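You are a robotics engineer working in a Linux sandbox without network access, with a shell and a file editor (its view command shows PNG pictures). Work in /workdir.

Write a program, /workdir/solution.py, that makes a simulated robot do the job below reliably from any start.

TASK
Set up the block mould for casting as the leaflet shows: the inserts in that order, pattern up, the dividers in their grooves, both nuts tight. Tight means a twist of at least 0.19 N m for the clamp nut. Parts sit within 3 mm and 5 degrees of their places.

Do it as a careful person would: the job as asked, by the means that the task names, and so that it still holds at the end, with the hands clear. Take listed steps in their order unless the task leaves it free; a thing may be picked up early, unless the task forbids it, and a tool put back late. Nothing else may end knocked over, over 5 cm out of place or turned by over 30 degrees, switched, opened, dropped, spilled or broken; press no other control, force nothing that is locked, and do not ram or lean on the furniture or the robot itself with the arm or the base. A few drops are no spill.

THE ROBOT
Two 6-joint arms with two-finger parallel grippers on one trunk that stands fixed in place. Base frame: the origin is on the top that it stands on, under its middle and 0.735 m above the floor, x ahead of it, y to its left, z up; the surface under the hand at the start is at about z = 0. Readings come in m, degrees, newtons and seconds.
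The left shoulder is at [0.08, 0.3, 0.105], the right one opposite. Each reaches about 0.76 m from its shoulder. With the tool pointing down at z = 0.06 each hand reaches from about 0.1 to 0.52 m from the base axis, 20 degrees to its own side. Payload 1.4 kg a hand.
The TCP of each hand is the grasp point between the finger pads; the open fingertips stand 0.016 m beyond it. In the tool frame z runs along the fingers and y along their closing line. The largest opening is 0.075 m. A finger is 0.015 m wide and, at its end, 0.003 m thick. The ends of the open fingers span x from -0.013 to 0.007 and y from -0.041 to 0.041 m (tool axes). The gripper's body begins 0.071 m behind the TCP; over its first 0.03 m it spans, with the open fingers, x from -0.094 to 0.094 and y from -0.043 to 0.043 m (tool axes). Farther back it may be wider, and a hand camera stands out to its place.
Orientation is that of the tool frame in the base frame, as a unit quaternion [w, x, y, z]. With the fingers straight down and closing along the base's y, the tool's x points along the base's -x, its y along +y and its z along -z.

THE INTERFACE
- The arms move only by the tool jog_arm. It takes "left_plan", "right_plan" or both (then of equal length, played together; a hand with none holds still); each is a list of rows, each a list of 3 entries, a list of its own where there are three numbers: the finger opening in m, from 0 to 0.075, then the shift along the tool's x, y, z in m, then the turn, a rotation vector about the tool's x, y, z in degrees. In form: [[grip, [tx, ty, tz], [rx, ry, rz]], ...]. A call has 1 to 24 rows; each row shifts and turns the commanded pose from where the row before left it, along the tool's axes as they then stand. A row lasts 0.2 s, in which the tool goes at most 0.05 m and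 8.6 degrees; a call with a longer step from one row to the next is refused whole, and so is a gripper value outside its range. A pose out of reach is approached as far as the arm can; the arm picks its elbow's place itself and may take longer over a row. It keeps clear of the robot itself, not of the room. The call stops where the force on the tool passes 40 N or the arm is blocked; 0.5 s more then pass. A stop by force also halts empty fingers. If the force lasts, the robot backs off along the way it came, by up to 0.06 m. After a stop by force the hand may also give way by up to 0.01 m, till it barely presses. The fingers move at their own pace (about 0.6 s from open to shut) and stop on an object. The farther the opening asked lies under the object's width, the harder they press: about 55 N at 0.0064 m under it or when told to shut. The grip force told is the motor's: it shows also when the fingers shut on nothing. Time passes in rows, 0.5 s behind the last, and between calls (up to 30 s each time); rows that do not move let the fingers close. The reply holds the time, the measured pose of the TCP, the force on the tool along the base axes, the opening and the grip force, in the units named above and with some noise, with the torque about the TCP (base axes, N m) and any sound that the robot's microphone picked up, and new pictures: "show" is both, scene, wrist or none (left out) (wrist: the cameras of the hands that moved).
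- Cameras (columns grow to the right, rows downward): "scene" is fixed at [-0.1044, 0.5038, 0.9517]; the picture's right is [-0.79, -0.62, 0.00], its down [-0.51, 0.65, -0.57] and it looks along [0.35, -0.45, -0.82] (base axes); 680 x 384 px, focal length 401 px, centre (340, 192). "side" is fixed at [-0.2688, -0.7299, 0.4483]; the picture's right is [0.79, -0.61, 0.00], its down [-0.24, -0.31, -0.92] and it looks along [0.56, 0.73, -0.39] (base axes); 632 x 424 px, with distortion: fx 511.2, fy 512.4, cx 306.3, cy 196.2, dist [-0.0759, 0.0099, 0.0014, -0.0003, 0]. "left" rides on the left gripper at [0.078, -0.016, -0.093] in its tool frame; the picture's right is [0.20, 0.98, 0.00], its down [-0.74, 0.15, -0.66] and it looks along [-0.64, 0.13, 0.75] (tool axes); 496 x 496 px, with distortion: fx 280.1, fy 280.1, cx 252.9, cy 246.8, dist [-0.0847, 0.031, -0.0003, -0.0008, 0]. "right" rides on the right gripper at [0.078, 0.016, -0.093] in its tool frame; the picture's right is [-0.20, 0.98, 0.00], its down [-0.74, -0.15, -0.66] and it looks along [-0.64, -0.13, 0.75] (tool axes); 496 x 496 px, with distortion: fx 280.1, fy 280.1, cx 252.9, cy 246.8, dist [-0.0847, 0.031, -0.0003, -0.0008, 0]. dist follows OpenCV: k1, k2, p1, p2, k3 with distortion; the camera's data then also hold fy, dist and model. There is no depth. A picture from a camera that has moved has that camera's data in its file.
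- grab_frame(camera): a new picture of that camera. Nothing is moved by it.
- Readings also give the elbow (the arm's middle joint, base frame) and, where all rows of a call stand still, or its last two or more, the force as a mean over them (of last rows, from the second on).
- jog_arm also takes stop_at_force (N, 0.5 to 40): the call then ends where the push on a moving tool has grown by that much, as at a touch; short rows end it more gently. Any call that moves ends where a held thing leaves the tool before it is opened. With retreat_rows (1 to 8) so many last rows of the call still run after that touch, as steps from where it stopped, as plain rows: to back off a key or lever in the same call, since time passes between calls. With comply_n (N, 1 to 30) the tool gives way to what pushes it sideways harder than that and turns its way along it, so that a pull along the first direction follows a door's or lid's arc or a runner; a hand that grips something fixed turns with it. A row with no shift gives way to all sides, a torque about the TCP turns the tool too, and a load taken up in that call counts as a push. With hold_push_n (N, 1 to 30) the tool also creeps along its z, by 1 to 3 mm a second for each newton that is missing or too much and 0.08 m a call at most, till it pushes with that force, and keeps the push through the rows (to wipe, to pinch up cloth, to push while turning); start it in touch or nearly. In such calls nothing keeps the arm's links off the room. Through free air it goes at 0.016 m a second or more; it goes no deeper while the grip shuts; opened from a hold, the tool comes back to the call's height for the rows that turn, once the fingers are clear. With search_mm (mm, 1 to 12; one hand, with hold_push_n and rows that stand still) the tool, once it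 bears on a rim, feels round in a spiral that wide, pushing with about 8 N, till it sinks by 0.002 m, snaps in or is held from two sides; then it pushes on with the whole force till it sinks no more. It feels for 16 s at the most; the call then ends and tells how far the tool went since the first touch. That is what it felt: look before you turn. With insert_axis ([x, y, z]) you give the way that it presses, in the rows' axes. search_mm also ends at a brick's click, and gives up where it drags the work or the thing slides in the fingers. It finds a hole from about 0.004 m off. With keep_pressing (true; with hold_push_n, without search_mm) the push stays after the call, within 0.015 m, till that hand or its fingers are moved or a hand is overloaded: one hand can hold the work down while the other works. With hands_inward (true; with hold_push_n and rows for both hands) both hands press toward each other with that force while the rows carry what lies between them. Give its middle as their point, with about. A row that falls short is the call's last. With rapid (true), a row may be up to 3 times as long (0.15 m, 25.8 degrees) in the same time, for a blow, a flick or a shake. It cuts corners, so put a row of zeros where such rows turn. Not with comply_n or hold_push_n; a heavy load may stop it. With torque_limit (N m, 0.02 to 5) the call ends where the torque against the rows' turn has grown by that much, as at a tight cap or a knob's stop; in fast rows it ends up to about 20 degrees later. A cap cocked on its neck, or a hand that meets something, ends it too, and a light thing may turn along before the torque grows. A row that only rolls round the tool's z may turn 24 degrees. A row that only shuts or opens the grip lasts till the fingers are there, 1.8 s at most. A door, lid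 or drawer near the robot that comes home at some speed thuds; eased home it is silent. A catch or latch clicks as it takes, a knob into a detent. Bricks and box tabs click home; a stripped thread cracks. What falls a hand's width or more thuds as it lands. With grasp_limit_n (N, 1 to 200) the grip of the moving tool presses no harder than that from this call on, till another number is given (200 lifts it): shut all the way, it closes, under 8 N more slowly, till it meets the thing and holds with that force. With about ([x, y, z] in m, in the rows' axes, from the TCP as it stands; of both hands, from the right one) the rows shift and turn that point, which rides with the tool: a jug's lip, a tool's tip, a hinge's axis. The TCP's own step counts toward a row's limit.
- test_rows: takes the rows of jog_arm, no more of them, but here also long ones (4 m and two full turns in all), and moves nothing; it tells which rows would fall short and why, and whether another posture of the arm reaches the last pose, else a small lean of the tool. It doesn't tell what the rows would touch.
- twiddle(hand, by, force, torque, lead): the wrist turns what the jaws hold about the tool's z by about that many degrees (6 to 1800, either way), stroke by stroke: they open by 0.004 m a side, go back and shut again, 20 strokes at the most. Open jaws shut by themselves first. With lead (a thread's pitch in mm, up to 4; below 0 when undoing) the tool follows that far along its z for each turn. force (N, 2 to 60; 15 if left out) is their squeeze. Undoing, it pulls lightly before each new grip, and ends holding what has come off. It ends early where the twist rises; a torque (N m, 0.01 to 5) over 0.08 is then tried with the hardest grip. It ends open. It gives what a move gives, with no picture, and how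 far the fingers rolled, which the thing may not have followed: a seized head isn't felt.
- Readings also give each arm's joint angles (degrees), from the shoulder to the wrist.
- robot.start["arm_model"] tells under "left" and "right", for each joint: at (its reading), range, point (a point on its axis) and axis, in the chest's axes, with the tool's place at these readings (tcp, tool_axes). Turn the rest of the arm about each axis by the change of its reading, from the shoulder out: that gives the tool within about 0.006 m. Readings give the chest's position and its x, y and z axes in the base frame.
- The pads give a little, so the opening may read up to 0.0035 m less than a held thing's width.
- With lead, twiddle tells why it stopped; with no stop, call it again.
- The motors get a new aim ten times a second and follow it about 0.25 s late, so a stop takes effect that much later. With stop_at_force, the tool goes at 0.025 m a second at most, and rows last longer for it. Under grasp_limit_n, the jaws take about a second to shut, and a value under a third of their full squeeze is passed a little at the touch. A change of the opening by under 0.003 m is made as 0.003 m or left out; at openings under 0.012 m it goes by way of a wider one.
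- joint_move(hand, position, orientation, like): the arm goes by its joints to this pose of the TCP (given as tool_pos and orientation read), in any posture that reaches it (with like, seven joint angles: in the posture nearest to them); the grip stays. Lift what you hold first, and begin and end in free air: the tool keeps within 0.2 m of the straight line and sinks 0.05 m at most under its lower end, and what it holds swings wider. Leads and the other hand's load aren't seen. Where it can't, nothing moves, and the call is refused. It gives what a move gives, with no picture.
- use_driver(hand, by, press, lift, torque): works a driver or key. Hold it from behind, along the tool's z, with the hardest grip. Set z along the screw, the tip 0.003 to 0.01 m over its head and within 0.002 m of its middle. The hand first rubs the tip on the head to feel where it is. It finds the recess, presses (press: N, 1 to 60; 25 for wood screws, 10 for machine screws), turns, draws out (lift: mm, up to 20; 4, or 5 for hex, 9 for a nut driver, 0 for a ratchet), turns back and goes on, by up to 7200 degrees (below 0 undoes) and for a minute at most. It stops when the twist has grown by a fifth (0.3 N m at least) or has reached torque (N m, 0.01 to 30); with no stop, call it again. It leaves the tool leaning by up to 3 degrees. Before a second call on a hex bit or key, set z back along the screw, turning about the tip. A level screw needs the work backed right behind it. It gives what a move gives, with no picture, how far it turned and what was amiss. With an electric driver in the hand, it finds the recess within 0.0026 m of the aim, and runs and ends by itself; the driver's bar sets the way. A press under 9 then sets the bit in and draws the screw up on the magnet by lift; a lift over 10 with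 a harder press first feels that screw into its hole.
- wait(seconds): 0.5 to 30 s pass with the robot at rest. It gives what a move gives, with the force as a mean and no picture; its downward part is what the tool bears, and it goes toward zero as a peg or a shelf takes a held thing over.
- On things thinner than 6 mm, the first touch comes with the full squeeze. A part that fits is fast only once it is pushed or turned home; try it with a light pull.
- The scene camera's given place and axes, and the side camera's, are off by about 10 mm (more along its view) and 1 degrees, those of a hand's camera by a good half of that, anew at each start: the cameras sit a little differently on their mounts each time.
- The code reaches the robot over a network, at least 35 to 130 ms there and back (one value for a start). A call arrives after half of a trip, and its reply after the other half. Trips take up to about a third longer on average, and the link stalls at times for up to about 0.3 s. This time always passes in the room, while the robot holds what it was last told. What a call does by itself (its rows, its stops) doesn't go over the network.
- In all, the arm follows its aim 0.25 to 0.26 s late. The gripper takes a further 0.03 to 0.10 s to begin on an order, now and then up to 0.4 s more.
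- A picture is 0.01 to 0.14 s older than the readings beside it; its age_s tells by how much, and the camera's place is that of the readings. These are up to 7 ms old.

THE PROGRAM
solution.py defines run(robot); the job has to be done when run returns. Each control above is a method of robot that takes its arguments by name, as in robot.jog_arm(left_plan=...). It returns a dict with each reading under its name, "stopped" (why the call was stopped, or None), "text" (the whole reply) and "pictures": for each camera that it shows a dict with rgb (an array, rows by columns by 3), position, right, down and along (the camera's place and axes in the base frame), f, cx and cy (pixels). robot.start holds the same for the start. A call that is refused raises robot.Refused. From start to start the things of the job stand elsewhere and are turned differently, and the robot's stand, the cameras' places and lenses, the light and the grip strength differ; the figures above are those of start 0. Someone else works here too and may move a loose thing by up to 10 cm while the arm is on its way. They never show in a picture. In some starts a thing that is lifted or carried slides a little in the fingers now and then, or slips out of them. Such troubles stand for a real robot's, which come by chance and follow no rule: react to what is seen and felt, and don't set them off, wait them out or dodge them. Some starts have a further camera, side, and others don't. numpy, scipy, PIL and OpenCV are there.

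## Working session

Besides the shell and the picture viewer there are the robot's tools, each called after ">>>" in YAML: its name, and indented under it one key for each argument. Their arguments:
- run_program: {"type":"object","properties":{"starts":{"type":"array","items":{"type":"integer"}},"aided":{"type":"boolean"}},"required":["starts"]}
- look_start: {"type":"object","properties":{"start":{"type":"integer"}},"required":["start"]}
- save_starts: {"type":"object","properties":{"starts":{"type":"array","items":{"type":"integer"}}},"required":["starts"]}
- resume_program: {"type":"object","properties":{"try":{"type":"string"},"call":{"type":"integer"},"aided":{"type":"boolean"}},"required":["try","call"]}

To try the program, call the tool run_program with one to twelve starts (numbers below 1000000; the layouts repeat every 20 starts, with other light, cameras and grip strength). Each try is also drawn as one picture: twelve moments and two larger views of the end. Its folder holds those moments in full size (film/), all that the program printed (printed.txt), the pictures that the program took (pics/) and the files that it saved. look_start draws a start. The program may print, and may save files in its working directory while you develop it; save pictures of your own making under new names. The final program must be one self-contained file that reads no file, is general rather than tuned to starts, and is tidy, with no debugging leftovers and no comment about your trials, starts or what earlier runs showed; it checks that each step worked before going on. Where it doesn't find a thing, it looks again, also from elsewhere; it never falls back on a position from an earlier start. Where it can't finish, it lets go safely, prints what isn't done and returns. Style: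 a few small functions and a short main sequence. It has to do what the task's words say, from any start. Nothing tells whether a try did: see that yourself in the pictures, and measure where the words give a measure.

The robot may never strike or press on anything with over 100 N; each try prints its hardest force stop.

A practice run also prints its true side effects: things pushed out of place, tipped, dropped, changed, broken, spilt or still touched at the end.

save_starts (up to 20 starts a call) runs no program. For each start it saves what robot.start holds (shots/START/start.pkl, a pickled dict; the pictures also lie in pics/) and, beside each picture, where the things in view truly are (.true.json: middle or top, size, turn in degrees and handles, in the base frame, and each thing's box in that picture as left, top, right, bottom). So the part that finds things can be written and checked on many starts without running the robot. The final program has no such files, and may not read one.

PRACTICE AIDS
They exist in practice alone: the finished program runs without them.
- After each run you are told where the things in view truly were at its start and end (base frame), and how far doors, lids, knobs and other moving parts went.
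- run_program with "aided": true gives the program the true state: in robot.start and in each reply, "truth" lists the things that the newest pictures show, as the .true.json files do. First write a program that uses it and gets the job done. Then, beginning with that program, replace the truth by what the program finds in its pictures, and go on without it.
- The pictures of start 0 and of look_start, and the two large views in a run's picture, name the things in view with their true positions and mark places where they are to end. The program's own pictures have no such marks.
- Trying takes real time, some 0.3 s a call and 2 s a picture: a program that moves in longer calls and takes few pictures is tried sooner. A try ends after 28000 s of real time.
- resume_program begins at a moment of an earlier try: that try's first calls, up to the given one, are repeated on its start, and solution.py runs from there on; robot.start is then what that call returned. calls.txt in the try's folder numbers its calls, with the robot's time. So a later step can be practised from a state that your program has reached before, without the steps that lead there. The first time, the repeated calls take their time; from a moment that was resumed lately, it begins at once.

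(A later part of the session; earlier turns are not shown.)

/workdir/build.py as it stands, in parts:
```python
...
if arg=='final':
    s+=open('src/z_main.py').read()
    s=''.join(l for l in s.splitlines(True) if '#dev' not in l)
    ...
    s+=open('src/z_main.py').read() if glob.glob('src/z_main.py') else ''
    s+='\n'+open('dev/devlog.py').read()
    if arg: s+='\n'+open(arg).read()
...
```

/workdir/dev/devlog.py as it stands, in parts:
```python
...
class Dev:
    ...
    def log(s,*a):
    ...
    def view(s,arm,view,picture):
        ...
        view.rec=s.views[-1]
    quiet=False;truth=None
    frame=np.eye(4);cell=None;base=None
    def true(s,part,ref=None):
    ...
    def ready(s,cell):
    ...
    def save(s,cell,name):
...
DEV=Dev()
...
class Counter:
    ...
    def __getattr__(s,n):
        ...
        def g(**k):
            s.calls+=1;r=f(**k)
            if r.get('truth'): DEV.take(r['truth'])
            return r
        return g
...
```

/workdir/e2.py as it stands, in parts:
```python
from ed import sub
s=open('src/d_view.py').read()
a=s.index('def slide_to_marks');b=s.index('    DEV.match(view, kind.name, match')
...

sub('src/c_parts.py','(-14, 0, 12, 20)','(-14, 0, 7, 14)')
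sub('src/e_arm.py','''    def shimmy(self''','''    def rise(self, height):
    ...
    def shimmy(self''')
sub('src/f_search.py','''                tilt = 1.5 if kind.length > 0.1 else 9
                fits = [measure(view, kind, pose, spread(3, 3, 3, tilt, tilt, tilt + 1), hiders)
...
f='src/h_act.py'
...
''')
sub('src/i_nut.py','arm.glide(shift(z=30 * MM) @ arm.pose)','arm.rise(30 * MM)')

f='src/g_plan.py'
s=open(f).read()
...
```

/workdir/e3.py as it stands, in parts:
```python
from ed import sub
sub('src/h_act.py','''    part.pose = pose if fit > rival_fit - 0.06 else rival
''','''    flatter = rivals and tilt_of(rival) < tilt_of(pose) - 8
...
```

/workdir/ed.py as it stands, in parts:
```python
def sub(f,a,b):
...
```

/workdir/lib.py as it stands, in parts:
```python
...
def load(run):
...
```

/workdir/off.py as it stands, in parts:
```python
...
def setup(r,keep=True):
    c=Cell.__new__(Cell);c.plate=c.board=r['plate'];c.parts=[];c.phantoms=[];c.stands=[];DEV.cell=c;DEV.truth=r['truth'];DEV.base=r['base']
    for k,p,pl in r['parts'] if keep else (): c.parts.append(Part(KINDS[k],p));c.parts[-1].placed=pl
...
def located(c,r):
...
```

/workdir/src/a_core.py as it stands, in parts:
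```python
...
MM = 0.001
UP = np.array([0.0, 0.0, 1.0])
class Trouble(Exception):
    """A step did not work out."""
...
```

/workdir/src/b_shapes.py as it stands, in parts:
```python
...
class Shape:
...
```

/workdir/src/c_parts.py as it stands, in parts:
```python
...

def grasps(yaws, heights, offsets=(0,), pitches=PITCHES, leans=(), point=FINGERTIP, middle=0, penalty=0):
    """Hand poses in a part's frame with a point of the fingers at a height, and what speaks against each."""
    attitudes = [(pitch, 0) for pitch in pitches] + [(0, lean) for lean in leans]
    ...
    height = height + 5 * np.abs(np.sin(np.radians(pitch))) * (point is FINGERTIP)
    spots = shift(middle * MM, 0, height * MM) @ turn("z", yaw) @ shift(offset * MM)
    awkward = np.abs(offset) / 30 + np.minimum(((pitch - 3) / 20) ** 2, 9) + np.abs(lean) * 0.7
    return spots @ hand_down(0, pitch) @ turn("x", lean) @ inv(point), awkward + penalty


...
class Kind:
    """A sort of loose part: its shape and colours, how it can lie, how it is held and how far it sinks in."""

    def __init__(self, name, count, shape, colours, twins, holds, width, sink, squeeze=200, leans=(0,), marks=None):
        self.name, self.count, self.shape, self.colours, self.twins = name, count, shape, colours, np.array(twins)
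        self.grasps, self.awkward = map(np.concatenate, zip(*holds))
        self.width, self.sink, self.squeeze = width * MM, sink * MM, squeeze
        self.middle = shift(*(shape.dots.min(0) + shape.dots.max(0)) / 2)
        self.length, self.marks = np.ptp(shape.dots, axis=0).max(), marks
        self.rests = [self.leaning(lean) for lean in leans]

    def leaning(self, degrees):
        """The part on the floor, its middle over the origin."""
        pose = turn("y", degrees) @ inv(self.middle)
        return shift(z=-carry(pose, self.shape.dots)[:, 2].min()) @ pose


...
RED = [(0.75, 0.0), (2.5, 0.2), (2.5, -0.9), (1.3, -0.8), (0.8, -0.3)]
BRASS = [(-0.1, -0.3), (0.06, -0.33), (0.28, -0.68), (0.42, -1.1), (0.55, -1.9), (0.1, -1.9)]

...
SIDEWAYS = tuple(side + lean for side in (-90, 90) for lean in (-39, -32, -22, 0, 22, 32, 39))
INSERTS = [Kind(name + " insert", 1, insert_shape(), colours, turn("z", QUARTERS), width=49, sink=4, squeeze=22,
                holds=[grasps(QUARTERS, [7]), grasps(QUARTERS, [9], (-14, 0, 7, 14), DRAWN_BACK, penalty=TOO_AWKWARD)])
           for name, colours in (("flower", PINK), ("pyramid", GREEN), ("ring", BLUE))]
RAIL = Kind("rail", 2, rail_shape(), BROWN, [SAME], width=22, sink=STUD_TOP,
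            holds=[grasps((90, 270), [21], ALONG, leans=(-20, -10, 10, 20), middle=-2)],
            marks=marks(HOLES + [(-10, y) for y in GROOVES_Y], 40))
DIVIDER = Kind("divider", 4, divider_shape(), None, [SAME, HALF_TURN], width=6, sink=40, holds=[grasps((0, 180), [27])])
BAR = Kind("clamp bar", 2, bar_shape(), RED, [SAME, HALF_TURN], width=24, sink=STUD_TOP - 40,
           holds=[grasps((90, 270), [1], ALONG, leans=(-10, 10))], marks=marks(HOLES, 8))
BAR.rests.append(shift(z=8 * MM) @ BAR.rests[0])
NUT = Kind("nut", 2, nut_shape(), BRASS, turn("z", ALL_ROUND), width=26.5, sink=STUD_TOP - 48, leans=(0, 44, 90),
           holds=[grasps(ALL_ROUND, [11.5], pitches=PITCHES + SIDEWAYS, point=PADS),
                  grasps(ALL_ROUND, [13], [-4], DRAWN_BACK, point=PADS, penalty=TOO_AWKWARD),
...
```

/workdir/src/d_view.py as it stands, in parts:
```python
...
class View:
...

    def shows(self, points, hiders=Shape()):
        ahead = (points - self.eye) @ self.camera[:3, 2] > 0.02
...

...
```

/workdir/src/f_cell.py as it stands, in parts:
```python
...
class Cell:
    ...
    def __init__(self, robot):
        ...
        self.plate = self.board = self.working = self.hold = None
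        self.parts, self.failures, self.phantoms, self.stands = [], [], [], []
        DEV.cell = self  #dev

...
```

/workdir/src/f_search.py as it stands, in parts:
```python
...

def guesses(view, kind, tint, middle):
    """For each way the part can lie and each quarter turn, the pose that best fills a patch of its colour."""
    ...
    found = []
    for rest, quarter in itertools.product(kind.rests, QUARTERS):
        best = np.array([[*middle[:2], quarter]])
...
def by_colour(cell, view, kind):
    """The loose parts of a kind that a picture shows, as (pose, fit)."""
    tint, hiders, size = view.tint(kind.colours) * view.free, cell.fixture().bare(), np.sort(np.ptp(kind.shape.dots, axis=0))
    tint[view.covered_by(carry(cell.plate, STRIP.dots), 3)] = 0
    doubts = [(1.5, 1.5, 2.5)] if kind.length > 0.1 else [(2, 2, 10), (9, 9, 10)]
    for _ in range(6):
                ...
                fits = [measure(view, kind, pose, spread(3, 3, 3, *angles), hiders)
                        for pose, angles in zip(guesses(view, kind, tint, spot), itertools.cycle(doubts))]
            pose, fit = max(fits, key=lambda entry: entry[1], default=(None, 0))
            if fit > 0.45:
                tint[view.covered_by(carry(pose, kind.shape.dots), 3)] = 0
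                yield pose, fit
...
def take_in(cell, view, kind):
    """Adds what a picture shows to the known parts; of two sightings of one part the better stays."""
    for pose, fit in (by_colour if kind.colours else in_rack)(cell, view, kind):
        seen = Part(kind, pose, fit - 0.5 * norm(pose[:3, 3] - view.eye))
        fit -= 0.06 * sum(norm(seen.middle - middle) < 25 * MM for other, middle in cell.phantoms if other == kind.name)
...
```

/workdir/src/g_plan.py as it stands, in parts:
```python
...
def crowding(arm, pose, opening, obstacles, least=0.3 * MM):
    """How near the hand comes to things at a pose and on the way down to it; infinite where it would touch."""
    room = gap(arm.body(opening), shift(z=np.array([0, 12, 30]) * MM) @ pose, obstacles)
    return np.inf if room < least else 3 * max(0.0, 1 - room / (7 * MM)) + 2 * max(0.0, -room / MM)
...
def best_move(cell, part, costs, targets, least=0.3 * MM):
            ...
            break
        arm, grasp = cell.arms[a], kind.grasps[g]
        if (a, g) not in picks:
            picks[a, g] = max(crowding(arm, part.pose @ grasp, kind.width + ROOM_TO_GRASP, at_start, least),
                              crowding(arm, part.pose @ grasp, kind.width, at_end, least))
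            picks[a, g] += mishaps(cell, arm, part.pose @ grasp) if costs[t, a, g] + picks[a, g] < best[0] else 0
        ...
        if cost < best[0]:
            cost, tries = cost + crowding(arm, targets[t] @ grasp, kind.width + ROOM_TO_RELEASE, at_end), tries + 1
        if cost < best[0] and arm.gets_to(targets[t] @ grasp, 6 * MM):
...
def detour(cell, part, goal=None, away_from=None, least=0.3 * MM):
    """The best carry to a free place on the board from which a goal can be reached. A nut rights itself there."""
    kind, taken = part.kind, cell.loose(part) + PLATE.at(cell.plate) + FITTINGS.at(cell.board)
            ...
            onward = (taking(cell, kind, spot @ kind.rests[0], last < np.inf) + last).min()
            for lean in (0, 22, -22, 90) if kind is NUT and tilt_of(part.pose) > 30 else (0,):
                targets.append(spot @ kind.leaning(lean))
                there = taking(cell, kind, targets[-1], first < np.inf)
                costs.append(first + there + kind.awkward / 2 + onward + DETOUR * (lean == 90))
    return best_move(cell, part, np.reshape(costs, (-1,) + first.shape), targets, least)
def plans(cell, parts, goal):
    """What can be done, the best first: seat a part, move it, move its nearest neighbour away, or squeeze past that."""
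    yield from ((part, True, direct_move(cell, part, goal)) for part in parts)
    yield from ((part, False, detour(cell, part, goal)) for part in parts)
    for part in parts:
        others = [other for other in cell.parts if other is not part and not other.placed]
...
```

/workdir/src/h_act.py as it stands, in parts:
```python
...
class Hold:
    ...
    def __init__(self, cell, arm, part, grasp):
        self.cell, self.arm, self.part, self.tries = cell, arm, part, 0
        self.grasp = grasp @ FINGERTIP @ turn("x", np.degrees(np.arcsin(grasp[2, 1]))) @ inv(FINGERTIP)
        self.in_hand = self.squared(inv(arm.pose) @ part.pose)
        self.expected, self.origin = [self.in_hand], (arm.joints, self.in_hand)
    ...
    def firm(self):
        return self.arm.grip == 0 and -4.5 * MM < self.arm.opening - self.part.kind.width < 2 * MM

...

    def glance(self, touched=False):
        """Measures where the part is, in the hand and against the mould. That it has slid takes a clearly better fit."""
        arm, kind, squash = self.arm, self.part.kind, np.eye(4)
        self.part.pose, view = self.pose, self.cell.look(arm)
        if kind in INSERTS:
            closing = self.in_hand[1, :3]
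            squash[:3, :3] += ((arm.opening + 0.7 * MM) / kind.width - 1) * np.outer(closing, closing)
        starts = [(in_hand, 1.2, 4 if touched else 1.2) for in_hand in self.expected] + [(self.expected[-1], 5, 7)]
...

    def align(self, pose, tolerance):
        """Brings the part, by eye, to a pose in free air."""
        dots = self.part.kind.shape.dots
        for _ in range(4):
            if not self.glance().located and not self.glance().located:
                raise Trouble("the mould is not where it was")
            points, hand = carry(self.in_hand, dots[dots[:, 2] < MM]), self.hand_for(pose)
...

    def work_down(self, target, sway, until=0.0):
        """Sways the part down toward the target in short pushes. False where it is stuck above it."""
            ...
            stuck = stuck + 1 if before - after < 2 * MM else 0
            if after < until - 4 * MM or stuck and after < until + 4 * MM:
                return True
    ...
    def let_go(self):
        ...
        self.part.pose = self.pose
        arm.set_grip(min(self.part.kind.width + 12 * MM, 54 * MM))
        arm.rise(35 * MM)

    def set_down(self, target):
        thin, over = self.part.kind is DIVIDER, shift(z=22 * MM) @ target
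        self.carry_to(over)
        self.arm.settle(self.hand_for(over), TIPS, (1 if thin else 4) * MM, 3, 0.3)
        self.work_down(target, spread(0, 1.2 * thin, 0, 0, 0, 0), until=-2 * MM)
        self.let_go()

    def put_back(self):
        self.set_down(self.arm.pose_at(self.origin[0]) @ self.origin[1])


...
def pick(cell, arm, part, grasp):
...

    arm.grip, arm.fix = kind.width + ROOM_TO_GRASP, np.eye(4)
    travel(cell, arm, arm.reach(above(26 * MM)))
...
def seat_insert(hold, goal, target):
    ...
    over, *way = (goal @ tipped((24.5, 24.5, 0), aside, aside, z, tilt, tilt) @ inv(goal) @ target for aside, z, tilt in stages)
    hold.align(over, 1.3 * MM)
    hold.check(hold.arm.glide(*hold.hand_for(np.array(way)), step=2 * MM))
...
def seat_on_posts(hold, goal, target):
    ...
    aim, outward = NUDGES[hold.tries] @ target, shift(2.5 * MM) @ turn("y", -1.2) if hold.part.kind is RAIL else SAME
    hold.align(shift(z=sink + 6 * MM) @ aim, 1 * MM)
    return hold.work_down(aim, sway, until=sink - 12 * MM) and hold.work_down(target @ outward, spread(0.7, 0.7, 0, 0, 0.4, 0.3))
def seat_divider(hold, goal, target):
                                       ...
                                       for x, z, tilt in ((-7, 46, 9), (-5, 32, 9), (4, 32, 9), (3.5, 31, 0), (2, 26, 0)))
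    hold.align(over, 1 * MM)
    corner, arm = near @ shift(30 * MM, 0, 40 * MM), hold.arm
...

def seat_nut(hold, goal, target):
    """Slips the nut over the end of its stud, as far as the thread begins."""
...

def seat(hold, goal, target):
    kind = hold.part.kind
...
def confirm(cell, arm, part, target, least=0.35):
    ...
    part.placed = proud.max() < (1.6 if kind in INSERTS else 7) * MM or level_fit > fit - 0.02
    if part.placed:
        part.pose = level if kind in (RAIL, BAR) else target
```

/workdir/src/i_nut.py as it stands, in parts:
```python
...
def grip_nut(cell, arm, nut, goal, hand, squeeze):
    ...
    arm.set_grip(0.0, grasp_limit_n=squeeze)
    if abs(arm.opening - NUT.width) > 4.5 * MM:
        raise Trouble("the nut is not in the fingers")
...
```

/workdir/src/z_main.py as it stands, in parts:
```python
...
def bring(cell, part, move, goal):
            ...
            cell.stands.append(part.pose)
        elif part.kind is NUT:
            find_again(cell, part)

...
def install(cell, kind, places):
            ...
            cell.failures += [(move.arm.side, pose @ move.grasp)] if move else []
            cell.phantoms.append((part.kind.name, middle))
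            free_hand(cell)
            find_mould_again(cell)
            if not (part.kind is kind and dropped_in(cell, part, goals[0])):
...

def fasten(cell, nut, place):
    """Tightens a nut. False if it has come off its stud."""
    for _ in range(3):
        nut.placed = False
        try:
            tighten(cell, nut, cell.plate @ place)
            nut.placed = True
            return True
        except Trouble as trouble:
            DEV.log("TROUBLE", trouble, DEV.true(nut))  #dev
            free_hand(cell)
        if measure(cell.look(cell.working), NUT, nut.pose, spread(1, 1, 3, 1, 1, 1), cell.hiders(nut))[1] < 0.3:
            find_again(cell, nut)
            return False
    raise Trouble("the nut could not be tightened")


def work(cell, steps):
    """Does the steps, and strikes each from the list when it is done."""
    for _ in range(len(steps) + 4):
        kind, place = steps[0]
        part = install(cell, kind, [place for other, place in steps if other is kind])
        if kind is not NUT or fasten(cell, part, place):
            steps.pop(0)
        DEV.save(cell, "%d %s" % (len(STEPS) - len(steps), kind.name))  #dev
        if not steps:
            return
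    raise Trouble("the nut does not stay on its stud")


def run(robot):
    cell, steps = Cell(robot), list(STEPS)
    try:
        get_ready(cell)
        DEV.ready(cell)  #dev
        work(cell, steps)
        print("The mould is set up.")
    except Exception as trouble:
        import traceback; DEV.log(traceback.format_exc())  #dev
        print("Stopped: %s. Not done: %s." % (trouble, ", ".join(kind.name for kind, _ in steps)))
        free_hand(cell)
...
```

View /workdir/v/a.png

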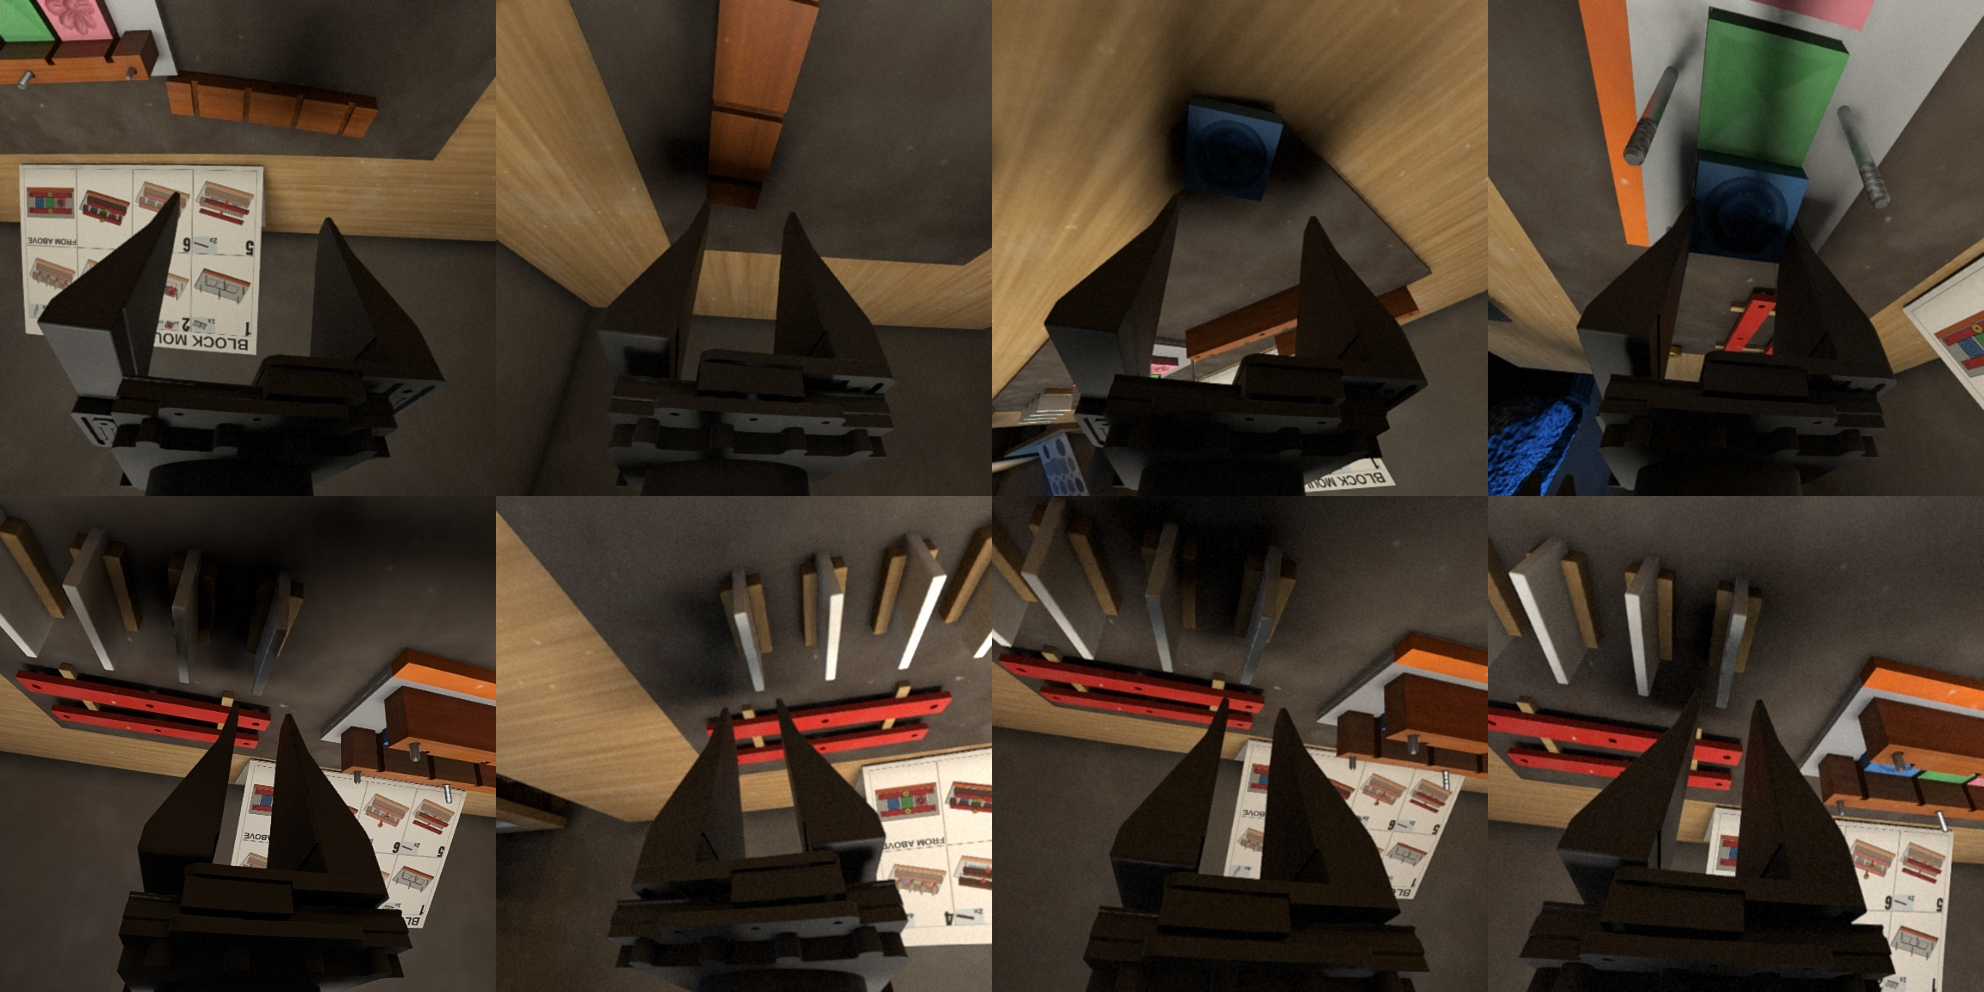

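```bash
cd /workdir; cat ed.py; grep -n "\.width" src/*.py | cut -c1-170; cat > e4.py <<'EOF'
from ed import sub
P='src/c_parts.py'
sub(P,'''def grasps(yaws, heights, offsets=(0,), pitches=PITCHES, leans=(), point=FINGERTIP, middle=0, penalty=0):
''','''def grasps(yaws, heights, offsets=(0,), pitches=PITCHES, leans=(), point=FINGERTIP, frame=np.eye(4), penalty=0):
''')
sub(P,'''    spots = shift(middle * MM, 0, height * MM) @ turn("z", yaw) @ shift(offset * MM)
''','''    spots = frame @ shift(z=height * MM) @ turn("z", yaw) @ shift(offset * MM)
''')
sub(P,'''    """A sort of loose part: its shape and colours, how it can lie, how it is held and how far it sinks in."""

    def __init__(self, name, count, shape, colours, twins, holds, width, sink, squeeze=200, leans=(0,), marks=None):
        self.name, self.count, self.shape, self.colours, self.twins = name, count, shape, colours, np.array(twins)
        self.grasps, self.awkward = map(np.concatenate, zip(*holds))
        self.width, self.sink, self.squeeze = width * MM, sink * MM, squeeze
        self.middle = shift(*(shape.dots.min(0) + shape.dots.max(0)) / 2)
        self.length, self.marks = np.ptp(shape.dots, axis=0).max(), marks
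        self.rests = [self.leaning(lean) for lean in leans]

    def leaning(self, degrees):
        """The part on the floor, its middle over the origin."""
        pose = turn("y", degrees) @ inv(self.middle)
        return shift(z=-carry(pose, self.shape.dots)[:, 2].min()) @ pose
''','''    """A sort of loose part: its shape and colours, how it is held and how far it sinks in.

    It lies at one of its leans, after a fall also at one of its falls, and comes upright from one of its rightings.
    """

    def __init__(self, name, count, shape, colours, twins, holds, sink, squeeze=200, marks=None,
                 leans=(0,), falls=(), rightings=(0,)):
        self.name, self.count, self.shape, self.colours, self.twins = name, count, shape, colours, np.array(twins)
        self.grasps, self.awkward = map(np.concatenate, zip(*holds))
        self.sink, self.squeeze, self.marks, self.rightings = sink * MM, squeeze, marks, rightings
        self.middle, self.size = shift(*(shape.dots.min(0) + shape.dots.max(0)) / 2), np.ptp(shape.dots, axis=0)
        self.length = self.size.max()
        self.rests, self.falls = ([self.leaning(lean) for lean in angles] for angles in (leans, falls))

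    def leaning(self, degrees):
        """The part on the floor, its middle over the origin, tipped about its long axis."""
        pose = turn("x" if self.size[0] > self.size[1] + MM else "y", degrees) @ inv(self.middle)
        return shift(z=-carry(pose, self.shape.dots)[:, 2].min()) @ pose

    def width(self, grasp):
        return self.size[np.abs(grasp[:3, 1]).argmax()]
''')
sub(P,'''turn("z", QUARTERS), width=49, sink=4''','''turn("z", QUARTERS), sink=4''')
sub(P,'''RAIL = Kind("rail", 2, rail_shape(), BROWN, [SAME], width=22, sink=STUD_TOP,
            holds=[grasps((90, 270), [21], ALONG, leans=(-20, -10, 10, 20), middle=-2)],
            marks=marks(HOLES + [(-10, y) for y in GROOVES_Y], 40))
DIVIDER = Kind("divider", 4, divider_shape(), None, [SAME, HALF_TURN], width=6, sink=40, holds=[grasps((0, 180), [27])])
BAR = Kind("clamp bar", 2, bar_shape(), RED, [SAME, HALF_TURN], width=24, sink=STUD_TOP - 40,
''','''RAIL = Kind("rail", 2, rail_shape(), BROWN, [SAME], sink=STUD_TOP, falls=(90, -90), rightings=(35, -35),
            holds=[grasps((90, 270), [21], ALONG, leans=(-20, -10, 10, 20), frame=shift(-2 * MM))]
            + [grasps((90, 270), [0], (-42, 0, 42), (-10, 0, 14, 28), penalty=TOO_AWKWARD, frame=side)
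               for side in shift(-2 * MM, 0, 20 * MM) @ turn("y", (90, -90))],
            marks=marks(HOLES + [(-10, y) for y in GROOVES_Y], 40))
DIVIDER = Kind("divider", 4, divider_shape(), None, [SAME, HALF_TURN], sink=40, falls=(90,),
               holds=[grasps((0, 180), [27])]
               + [grasps((90, 270), (-1.5, 0), (-8, 0, 8), (-39, -35, 38, 44), penalty=TOO_AWKWARD, frame=side)
                  for side in shift(z=20 * MM) @ turn("x", (90, -90))])
BAR = Kind("clamp bar", 2, bar_shape(), RED, [SAME, HALF_TURN], sink=STUD_TOP - 40,
''')
sub(P,'''turn("z", ALL_ROUND), width=26.5, sink=STUD_TOP - 48, leans=(0, 44, 90),
''','''turn("z", ALL_ROUND), sink=STUD_TOP - 48,
           leans=(0, 44, 90), rightings=(0, 22, -22, 90),
''')

sub('src/d_view.py','''    def shows(self, points''','''    def pale(self):
        """Where the picture is grey, and lighter than its surroundings."""
        light = cv2.GaussianBlur(self.rgb[..., 2], None, 1.5)
        return self.tint(GREY) * (light > 1.35 * cv2.medianBlur(np.uint8(np.minimum(light, 255)), 121) + 4)

    def shows(self, points''')
sub(P,'''BRASS = [''','''GREY = [(-0.2, -0.2), (0.18, -0.2), (0.18, 0.25), (-0.2, 0.25)]
BRASS = [''')

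sub('src/f_cell.py','''self.parts, self.failures, self.phantoms, self.stands = [], [], [], []
''','''self.parts, self.failures, self.phantoms, self.stands, self.upset = [], [], [], [], set()
''')
S='src/f_search.py'
sub(S,'''def guesses(view, kind, tint, middle):''','''def guesses(view, kind, rests, tint, middle):''')
sub(S,'''itertools.product(kind.rests, QUARTERS)''','''itertools.product(rests, QUARTERS)''')
sub(S,'''    tint, hiders, size = view.tint(kind.colours) * view.free, cell.fixture().bare(), np.sort(np.ptp(kind.shape.dots, axis=0))
    tint[view.covered_by(carry(cell.plate, STRIP.dots), 3)] = 0
''','''    tint, alike = (view.tint(kind.colours), STRIP) if kind.colours else (view.pale(), PLATE)
    tint *= view.free & ~view.covered_by(carry(cell.plate, alike.dots[alike.dots[:, 2] < MM]), 3)
    hiders, size, rests = cell.fixture().bare(), np.sort(kind.size), kind.rests + kind.falls * (kind in cell.upset)
''')
sub(S,'''guesses(view, kind, tint, spot)''','''guesses(view, kind, rests, tint, spot)''')
sub(S,'''            if fit > 0.45:
''','''            if fit > (0.45 if kind.colours else 0.65):
''')
sub(S,'''    for pose, fit in (by_colour if kind.colours else in_rack)(cell, view, kind):
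''','''    finders = [by_colour] if kind.colours else [in_rack] + [by_colour] * (kind in cell.upset)
    for pose, fit in itertools.chain(*(finder(cell, view, kind) for finder in finders)):
''')

G='src/g_plan.py'
sub(G,'''    room = gap(arm.body(opening),''','''    room = gap(arm.body(min(opening, WIDE_OPEN)),''')
sub(G,'''        arm, grasp = cell.arms[a], kind.grasps[g]
''','''        arm, grasp, width = cell.arms[a], kind.grasps[g], kind.width(kind.grasps[g])
''')
sub(G,'''part.pose @ grasp, kind.width + ROOM_TO_GRASP''','''part.pose @ grasp, width + ROOM_TO_GRASP''')
sub(G,'''part.pose @ grasp, kind.width, at_end''','''part.pose @ grasp, width, at_end''')
sub(G,'''targets[t] @ grasp, kind.width + ROOM''','''targets[t] @ grasp, width + ROOM''')
sub(G,'''can be reached. A nut rights itself there."""''','''can be reached. A fallen part is righted."""''')
sub(G,'''(0, 22, -22, 90) if kind is NUT and tilt_of(part.pose) > 30 else (0,)''','''kind.rightings if tilt_of(part.pose) > 30 else (0,)''')
sub(G,'''    yield from ((part, True, direct_move(cell, part, goal)) for part in parts)
    yield from ((part, False, detour(cell, part, goal)) for part in parts)
''','''    askew = [part for part in parts if part.kind is not NUT and tilt_of(part.pose) > 7]
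    yield from ((part, True, direct_move(cell, part, goal)) for part in parts if part not in askew)
    yield from ((part, False, detour(cell, part, goal)) for part in parts)
    yield from ((part, True, direct_move(cell, part, goal)) for part in askew)
''')

H='src/h_act.py'
sub(H,'''        self.cell, self.arm, self.part, self.tries = cell, arm, part, 0
        self.grasp = grasp @ FINGERTIP @ turn("x", np.degrees(np.arcsin(grasp[2, 1]))) @ inv(FINGERTIP)
''','''        self.cell, self.arm, self.part, self.width, self.tries = cell, arm, part, part.kind.width(grasp), 0
        lean = np.degrees(np.arcsin(grasp[2, 1])) if abs(grasp[2, 1]) < 0.7 else 0
        self.grasp = grasp @ FINGERTIP @ turn("x", lean) @ inv(FINGERTIP)
''')
sub(H,'''self.arm.opening - self.part.kind.width < 2''','''self.arm.opening - self.width < 2''')
sub(H,'''    def glance(self, touched=False):
''','''    def look(self):
        self.part.pose = self.pose
        return self.cell.look(self.arm)

    def glance(self, touched=False):
''')
sub(H,'''        arm, kind, squash = self.arm, self.part.kind, np.eye(4)
        self.part.pose, view = self.pose, self.cell.look(arm)
''','''        arm, kind, squash, view = self.arm, self.part.kind, np.eye(4), self.look()
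''')
sub(H,'''/ kind.width - 1)''','''/ self.width - 1)''')
sub(H,'''    def align(self, pose, tolerance):
        """Brings the part, by eye, to a pose in free air."""
        dots = self.part.kind.shape.dots
        for _ in range(4):
            if not self.glance().located and not self.glance().located:
''','''    def align(self, pose, tolerance, look):
        """Brings the part, by eye, to a pose in free air."""
        dots = self.part.kind.shape.dots
        for _ in range(4):
            if not look().located and not look().located:
''')
sub(H,'''    def work_down(self, target, sway, until=0.0):''','''    def work_down(self, target, sway, until=0.0, slack=4 * MM):''')
sub(H,'''after < until - 4 * MM or stuck and after < until + 4 * MM''','''after < until - slack or stuck and after < until + slack''')
sub(H,'''        arm.set_grip(min(self.part.kind.width + 12 * MM, 54 * MM))
        arm.rise(35 * MM)
''','''        arm.set_grip(self.width + (5 if self.part.kind in INSERTS else 12) * MM)
        arm.rise(35 * MM)

    def tip_over(self):
        """Lets go of a rail that stands on one edge, and draws it over onto its foot with the upper finger."""
        arm = self.arm
        arm.relax()
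        arm.set_grip(self.width + 4 * MM)
        drawn = shift(*(3 * UP - 18 * arm.pose[:3, 2] * [1, 1, 0]) * MM) @ arm.pose
        arm.glide(drawn, drawn @ shift(z=-12 * MM), step=1.5 * MM)
        arm.glide(drawn @ shift(z=-35 * MM))
        arm.rise(35 * MM)
''')
sub(H,'''        thin, over = self.part.kind is DIVIDER, shift(z=22 * MM) @ target
''','''        thin, over = self.width < 10 * MM, shift(z=22 * MM) @ target
''')
sub(H,'''until=-2 * MM)
        self.let_go()
''','''until=-2 * MM)
        if self.part.kind is RAIL and 30 < tilt_of(target) < 40:
            self.tip_over()
        else:
            self.let_go()
''')
sub(H,'''    arm.grip, arm.fix = kind.width + ROOM_TO_GRASP, np.eye(4)''','''    arm.grip, arm.fix = min(kind.width(grasp) + ROOM_TO_GRASP, WIDE_OPEN), np.eye(4)''')
sub(H,'''hold.align(over, 1.3 * MM)''','''hold.align(over, 1.3 * MM, hold.glance)''')
sub(H,'''@ aim, 1 * MM)''','''@ aim, 1 * MM, hold.glance)''')
sub(H,'''hold.align(over, 1 * MM)''','''hold.align(over, 1 * MM, hold.glance)''')
s=open(H).read();a=s.index('def seat_nut');b=s.index('def seat(hold')
s=s[:a]+'''def feel_stud(hold, target):
    """Sets the nut's rim on the stud to learn how far from the camera it is held. Returns the line of sight."""
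    closing = hold.hand_for(target)[:3, 1]
    aside = shift(*6 * MM * closing) @ target
    hold.align(shift(z=NUT.sink + 6 * MM) @ aside, 1.3 * MM, hold.glance)
    hold.work_down(aside, np.zeros(6), until=10 * MM, slack=9 * MM)
    eye = hold.look().eye
    sight = (hold.pose @ NUT.middle)[:3, 3] - eye
    sight = (sight - closing * (sight @ closing)) / norm(sight)
    higher = NUT.sink - hold.height(target)
    farther = np.clip(higher * sight[2] / (sight[2] ** 2 + 0.1), -7 * MM, 7 * MM)
    hold.in_hand = inv(hold.arm.pose) @ shift(*farther * sight[:2], higher) @ hold.pose
    hold.pose; DEV.log("  felt %.1f %.1f" % (higher * 1e3, farther * 1e3), sight, DEV.true(hold.part))  #dev
    return sight


def seat_nut(hold, goal, target):
    """Slips the nut over the end of its stud, as far as the thread begins."""
    sight = feel_stud(hold, target)[:2]
    aim = shift(*sight / norm(sight) * (0, 2.5, -2.5, 0, 4.5, -4.5)[hold.tries] * MM) @ target
    over = shift(z=NUT.sink + 4 * MM) @ aim
    hold.check(hold.arm.glide(shift(z=4 * MM) @ hold.arm.pose, hold.hand_for(over), step=3 * MM))
    hold.align(over, 0.8 * MM, hold.look)
    hold.work_down(aim, spread(1.1, 1.1, 0, 0, 0, 0), until=THREAD_BEGINS, slack=2.5 * MM)
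    hold.look()
    hold.pose; DEV.log("  nut", to_step(inv(place_of(target)) @ hold.pose)[:3] * 1e3, DEV.true(hold.part), DEV.true(hold.part, target))  #dev
    return abs(hold.height(target) - THREAD_BEGINS) < 2.7 * MM


'''+s[b:]
open(H,'w').write(s)
sub('src/i_nut.py','''NUT.width)''','''NUT.size[0])''')

Z='src/z_main.py'
sub(Z,'''        elif part.kind is NUT:
''','''        elif part.kind is NUT or tilt_of(move.target) > 10:
''')
sub(Z,'''            cell.phantoms.append((part.kind.name, middle))
''','''            cell.phantoms.append((part.kind.name, middle))
            cell.upset.add(part.kind)
''')
s=open(Z).read();a=s.index('def fasten')
s=s[:a]+'''def fasten(cell, nut, place):
    """Tightens a nut, and puts it on again if it has come off its stud."""
    for _ in range(3):
        nut.placed = False
        try:
            tighten(cell, nut, cell.plate @ place)
            nut.placed = True
            return
        except Trouble as trouble:
            DEV.log("TROUBLE", trouble, DEV.true(nut))  #dev
            free_hand(cell)
        find_mould_again(cell)
        if not dropped_in(cell, nut, cell.plate @ place):
            find_again(cell, nut)
            nut = install(cell, NUT, [place])
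    raise Trouble("the nut could not be tightened")


def work(cell, done):
    """Seats the parts in their order and tightens the nuts; what is finished joins the list."""
    for index, (kind, _) in enumerate(STEPS):
        if index < len(done): continue  #dev
        done.append(install(cell, kind, [place for other, place in STEPS[index:] if other is kind]))
        DEV.save(cell, "%d %s" % (len(done), kind.name))  #dev
    for nut, (_, place) in zip(done[-2:], STEPS[-2:]):
        fasten(cell, nut, place)
        done.append(nut)
        DEV.save(cell, "%d tight" % len(done))  #dev


def run(robot):
    cell, done = Cell(robot), []
    try:
        get_ready(cell)
        DEV.ready(cell)  #dev
        work(cell, done)
        print("The mould is set up.")
    except Exception as trouble:
        import traceback; DEV.log(traceback.format_exc())  #dev
        jobs = ["seating a " + kind.name for kind, _ in STEPS] + ["tightening a nut"] * 2
        print("Stopped: %s. Not done: %s." % (trouble, ", ".join(jobs[len(done):])))
        free_hand(cell)
    with contextlib.suppress(Trouble):
        if cell.working:
            park(cell, cell.working)
'''
open(Z,'w').write(s)
sub('dev/devlog.py','''            s.calls+=1;r=f(**k)
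''','''            s.calls+=1;r=f(**k)
            if r.get('time_s',0)>DEV.limit: DEV.limit=1e9;raise RuntimeError('dev time cap')
''')
sub('dev/devlog.py','''    quiet=False;truth=None''','''    quiet=False;truth=None;limit=2000''')
sub('off.py','c.stands=[];','c.stands=[];c.upset=set();')
EOF
python3 e4.py && python3 build.py && grep -n "\.width" src/*.py | cut -c1-150; cat dev/p2.py | head -30; cat tplan.py | head -30
```

```text
def sub(f,a,b):
    f='/workdir/'+f;s=open(f).read();assert s.count(a)==1,(f,a,s.count(a));open(f,'w').write(s.replace(a,b))
src/c_parts.py:105:        self.width, self.sink, self.squeeze = width * MM, sink * MM, squeeze
src/g_plan.py:61:            picks[a, g] = max(crowding(arm, part.pose @ grasp, kind.width + ROOM_TO_GRASP, at_start, least),
src/g_plan.py:62:                              crowding(arm, part.pose @ grasp, kind.width, at_end, least))
src/g_plan.py:66:            cost, tries = cost + crowding(arm, targets[t] @ grasp, kind.width + ROOM_TO_RELEASE, at_end), tries + 1
src/h_act.py:31:        return self.arm.grip == 0 and -4.5 * MM < self.arm.opening - self.part.kind.width < 2 * MM
src/h_act.py:45:            squash[:3, :3] += ((arm.opening + 0.7 * MM) / kind.width - 1) * np.outer(closing, closing)
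src/h_act.py:100:        arm.set_grip(min(self.part.kind.width + 12 * MM, 54 * MM))
src/h_act.py:144:    arm.grip, arm.fix = kind.width + ROOM_TO_GRASP, np.eye(4)
src/i_nut.py:32:    if abs(arm.opening - NUT.width) > 4.5 * MM:
1835 lines
src/g_plan.py:59:        arm, grasp, width = cell.arms[a], kind.grasps[g], kind.width(kind.grasps[g])
src/h_act.py:13:        self.cell, self.arm, self.part, self.width, self.tries = cell, arm, part, part.kind.width(grasp), 0
src/h_act.py:32:        return self.arm.grip == 0 and -4.5 * MM < self.arm.opening - self.width < 2 * MM
src/h_act.py:49:            squash[:3, :3] += ((arm.opening + 0.7 * MM) / self.width - 1) * np.outer(closing, closing)
src/h_act.py:104:        arm.set_grip(self.width + (5 if self.part.kind in INSERTS else 12) * MM)
src/h_act.py:111:        arm.set_grip(self.width + 4 * MM)
src/h_act.py:118:        thin, over = self.width < 10 * MM, shift(z=22 * MM) @ target
src/h_act.py:161:    arm.grip, arm.fix = min(kind.width(grasp) + ROOM_TO_GRASP, WIDE_OPEN), np.eye(4)
def run(robot):
    import glob
    cks=sorted(glob.glob('/workdir/runs/025_start14/ck*.pkl'),key=lambda f:int(f.split('ck')[-1][:-4]))
    c=DEV.restore(robot,cks[1])
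    for a in c.arms: a.command=None
    part=c.spare(INSERTS[1])[0];P0=part.pose;goal=c.plate@STEPS[1][1];k=part.kind
    arm=c.arms[0];DEV.log(part.middle,arm.stand)
    g,aw=grasps(QUARTERS,[9],(-20,-14,0,14),(-52,-45,-38,-28,-14),penalty=TOO_AWKWARD)
    obst=c.obstacles()
    for d in (0,-.006,.006):
        u=np.r_[part.middle[:2]-arm.stand,0];part.pose=shift(*u/norm(u)*d)@P0;part.pose=grounded(c,part)
        DEV.log('d',d,norm(part.middle[:2]-arm.stand))
        for (yaw,off,pitch),gr in zip(itertools.product(QUARTERS,(-20,-14,0,14),(-52,-45,-38,-28,-14)),g):
            h=part.pose@gr;m=arm.margin(arm.solve(h));m2=arm.margin(arm.solve(shift(z=.04)@h))
            if m>-3: DEV.log(yaw,off,pitch,'m %.0f %.0f'%(m,m2),arm.solve(h).round(),'strain %.1f'%strain(arm,h,.04),'gap %.0f'%(1e3*gap(arm.body(.067),shift(z=np.array([0,12,30])*MM)@h,obst)),arm.gets_to(h,.006),arm.gets_to(h,-.003))
from lib import *
exec(open('src/z_main.py').read())
from truth import things
DEV.log=lambda *a:None
def truth_cell(s,tr=None):
    class Rb: start=pickle.load(open('shots/%d/start.pkl'%s,'rb'))
    c=Cell(Rb);tr=tr or things(s)
    b=[t for t in tr if t['name']=='mould base'][0]['centre'];c.board=c.plate=shift(b[0],b[1],PLATE_TOP)
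    for t in tr:
        if t['name'] in KN:
            k=KN[t['name']];c.parts.append(Part(k,shift(*t['centre'])@turn('z',t['yaw']+(-90 if k is RAIL else 90))@(turn('y',t['tilt']) if k is NUT else np.eye(4))@inv(k.middle)))
    return c
if __name__=='__main__':
  for s in map(int,sys.argv[1:]):
    c=truth_cell(s);o=[];steps=list(STEPS);t0=time.time()
    while steps:
        k=steps[0][0];goals=c.plate@np.array([p for kk,p in steps if kk is k]);steps.pop(0)
        if not c.spare(k): o.append(k.name[:3]+':none');continue
        part=choose(c,k,goals);cost,arm,grasp,target=direct_move(c,part,goals[0]);w=''
        if arm is None:
            cost,arm,grasp,target=detour(c,part,goals[0])
            if arm is None: o.append(k.name[:3]+':FAIL');part.pose=goals[0];part.placed=True;continue
            w='%s%.0f>'%(arm.side[0],cost);part.pose=target if k is not NUT else shift(*target[:2,3],BOARD_TOP)
            cost,arm,grasp,target=direct_move(c,part,goals[0])
        o.append(k.name[:3]+':'+w+('%s%.0f'%(arm.side[0],cost) if arm else 'FAIL'));part.pose=goals[0];part.placed=True
        if k is NUT:
            part.placed=False;a,sw=best_sweep(c,part,goals[0]);part.placed=True;o[-1]+='(%s%d,%.0f)'%(a.side[0],len(sw)*8-8,180-tilt_of(sw[0]))
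    print(s,' '.join(o),'%.0fs'%(time.time()-t0),flush=True)
```

```bash
cd /workdir; python3 - <<'EOF'
from ed import sub
sub('src/h_act.py','''    if part.placed:
        part.pose = level''','''    if part.placed and not (kind is NUT and fit > level_fit + 0.05):
        part.pose = level''')
EOF
cat > t12.py <<'EOF'
from tplan import *
Arm.gets_to=lambda s,p,m:norm(p[:2,3]-s.stand)>.11+m
rng=np.random.default_rng(int(sys.argv[1]))
for s in map(int,sys.argv[2:]):
    c=truth_cell(s)
    for k in INSERTS:
        p=c.spare(k)[0];p.pose=c.plate@STEPS[INSERTS.index(k)][1];p.placed=True
    for kind,i in ((RAIL,3),(DIVIDER,5)):
        if kind is DIVIDER:
            for p,j in zip(c.spare(RAIL),(3,4)): p.pose=c.plate@STEPS[j][1];p.placed=True
        p=c.spare(kind)[0]
        if kind is RAIL: p.pose=shift(*p.middle[:2],BOARD_TOP)@turn('z',yaw_of(p.pose[:,0]))@kind.leaning(rng.choice([90,-90]))
        else: p.pose=c.board@shift(rng.uniform(-.08,0),rng.uniform(-.175,-.165),-.012)@turn('z',rng.uniform(-40,40))@kind.leaning(90)
        t=time.time();cost,arm,g,tg=detour(c,p,c.plate@STEPS[i][1])
        print(s,kind.name,'%.1f'%cost,arm and (arm.side,(to_step(g)*U).round(),(to_step(tg)*U).round(),'tilt %.0f %.0f'%(180-tilt_of(p.pose@g),180-tilt_of(tg@g))),'%.0fs'%(time.time()-t),flush=True)
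EOF
python3 t12.py 0 0 1 2 3 4 > o1.txt 2>&1 &
cat > t13.py <<'EOF'
from off import *
R=load('029_start42')
for n in (165,166,167,169,170,173,174,177):
    r=R[n];c=setup(r);c.parts=[p for p in c.parts if p.placed or p.kind is not RAIL];c.upset={RAIL};v=located(c,r);t=time.time()
    print(n,[('%.2f tilt %.0f'%(f,tilt_of(p)),DEV.true(Part(RAIL,p))) for p,f in by_colour(c,v,RAIL)],'%.1fs'%(time.time()-t))
EOF
python3 t13.py; wait; cat o1.txt
```

```text
165 [('0.92 tilt 90', 'TRUE [ 1.7 -1.1 -0. ] tilt 90 dyaw -129.8'), ('0.58 tilt 1', 'TRUE [ 2.4 -0.8 -2.7] tilt 0 dyaw 0.4')] 4.5s
166 [('0.79 tilt 90', 'TRUE [ 3.6 -8.7  3.1] tilt 90 dyaw 37.6')] 2.0s
167 [('0.75 tilt 89', 'TRUE [ -4.3 -64.3   3.1] tilt 90 dyaw 35.0')] 3.0s
169 [('0.91 tilt 90', 'TRUE [ 1.9 -6.5  4.3] tilt 90 dyaw 92.6')] 1.7s
170 [('0.90 tilt 89', 'TRUE [ 1.4  0.2 -0.5] tilt 90 dyaw 172.0')] 1.1s
173 [('0.91 tilt 90', 'TRUE [ 1.2 -6.7  3.5] tilt 90 dyaw 83.7')] 4.4s
174 [('0.75 tilt 90', 'TRUE [ 1.  -0.3 -1. ] tilt 90 dyaw 106.8')] 2.1s
177 [('0.90 tilt 90', 'TRUE [ 0.  -6.4  2.8] tilt 90 dyaw 85.8')] 3.6s
0 rail 6.4 ('left', array([ 14.,   1.,  20., -69., -69.,  69.]), array([323., 261.,  17.,  36., -21., 116.]), 'tilt 0 55') 1s
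0 divider 8.4 ('right', array([  -0.,   14.,   24.,  100., -100.,   43.]), array([210., 130.,  10.,   0.,   0.,  90.]), 'tilt 44 46') 1s
1 rail 11.6 ('left', array([ 14.,  50.,  20., -54., -89.,  89.]), array([527., 510.,  17.,  54.,  -0., 172.]), 'tilt 28 60') 0s
1 divider 7.6 ('right', array([ -0.,  15.,  38.,  96., -96.,  47.]), array([260., 150.,  10.,   0.,   0.,  90.]), 'tilt 38 52') 1s
2 rail 6.9 ('left', array([ 14.,   1.,  20., -69., -69.,  69.]), array([373., 321.,  17.,  36., -21., 116.]), 'tilt 0 55') 1s
2 divider 8.4 ('right', array([ -0.,  15.,  38.,  96., -96.,  47.]), array([260., 130.,  10.,   0.,   0.,  90.]), 'tilt 38 52') 1s
3 rail 6.6 ('left', array([ 14.,   1.,  20., -69., -69.,  69.]), array([323., 271.,  17.,  36., -21., 116.]), 'tilt 0 55') 0s
3 divider 8.7 ('right', array([  -0.,   14.,   24.,  100., -100.,   43.]), array([210., 140.,  10.,   0.,   0.,  90.]), 'tilt 44 46') 1s
4 rail 7.7 ('left', array([ 14.,  -1.,  20.,  69., -69., -69.]), array([ 247., -150.,   17.,   54.,   -0.,  172.]), 'tilt 0 55') 0s
4 divider inf None 1s
```

```bash
cd /workdir; python3 - <<'EOF'
from ed import sub
P='src/c_parts.py'
sub(P,'rightings=(35, -35)','rightings=(35, -35, 90, -90)')
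sub(P,'sink=40, falls=(90,),','sink=40, falls=(90,), rightings=(0, 90, -90),')
sub(P,'(-39, -35, 38, 44)','(-39, -35, 0, 38, 44)')
sub('src/g_plan.py','DETOUR * (lean == 90)','DETOUR * (abs(lean) == 90)')
EOF
cat > dev/tdrop.py <<'EOF'
_seat=seat;_dropped=set()
def seat(hold,goal,target):
    kind,arm=hold.part.kind,hold.arm
    if kind in (RAIL,DIVIDER) and kind not in _dropped:
        _dropped.add(kind);rng=np.random.default_rng(int(abs(arm.foot[0])*1e6+arm.reply['time_s']*10))
        if kind is RAIL:
            for a in rng.permutation([38,-38]):
                p=shift(z=.02)@hold.pose@kind.middle@turn('y',a)@inv(kind.middle)
                if arm.margin(arm.solve(hold.hand_for(p)))>0: break
            arm.glide(hold.hand_for(p))
        else:
            f=rng.uniform(.05,.75);a=arm.solve(hold.hand_for(shift(z=.07-hold.pose[2,3])@hold.pose));b=arm.solve(hold.hand_for(shift(z=.075)@target))
            arm.glide(arm.pose_at(a));arm.follow([a+(b-a)*f+arm.lag]);DEV.log('f',f)
        hold.pose;arm.set_grip(WIDE_OPEN if kind is RAIL else .014);arm.set_grip(arm.grip)
        DEV.log('DROPPED',kind.name,arm.reply['time_s'])
        raise Trouble('dev drop')
    return _seat(hold,goal,target)
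def run(robot):
    c=Cell(robot);get_ready(c);DEV.ready(c);DEV.limit=1300
    for i in (3,4,11,12,5):
        kind=STEPS[i][0]
        try:
            install(c,kind,[p for k,p in STEPS[i:] if k is kind]);DEV.save(c,'%d %s'%(i+1,kind.name));print('ok',kind.name,round(c.working.reply['time_s']) if c.working else '')
        except Trouble as t:
            print('FAIL',kind.name,t);DEV.log('FAIL',t);free_hand(c)
    DEV.limit=1e9
    if c.working: park(c,c.working)
EOF
python3 t12.py 0 4 6 7; python3 build.py dev/tdrop.py
```

```text
4 rail 7.7 ('left', array([ 14.,  -1.,  20.,  69., -69., -69.]), array([ 247., -150.,   17.,   54.,   -0.,  172.]), 'tilt 0 55') 0s
4 divider 8.6 ('right', array([  -0.,   14.,   24.,  100., -100.,   43.]), array([ 260., -150.,   10.,    0.,    0.,   60.]), 'tilt 44 46') 2s
6 rail inf None 0s
6 divider 9.0 ('right', array([ -0.,  15.,  38.,  96., -96.,  47.]), array([ 260., -150.,   10.,    0.,    0.,   60.]), 'tilt 38 52') 2s
7 rail 6.2 ('left', array([ 14.,   1.,  20., -69., -69.,  69.]), array([319., 467.,  17.,  45., -12., 144.]), 'tilt 0 55') 1s
7 divider 7.6 ('right', array([ -0.,  15.,  38.,  96., -96.,  47.]), array([210., 160.,  10.,   0.,   0.,  90.]), 'tilt 38 52') 2s
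1863 lines
```

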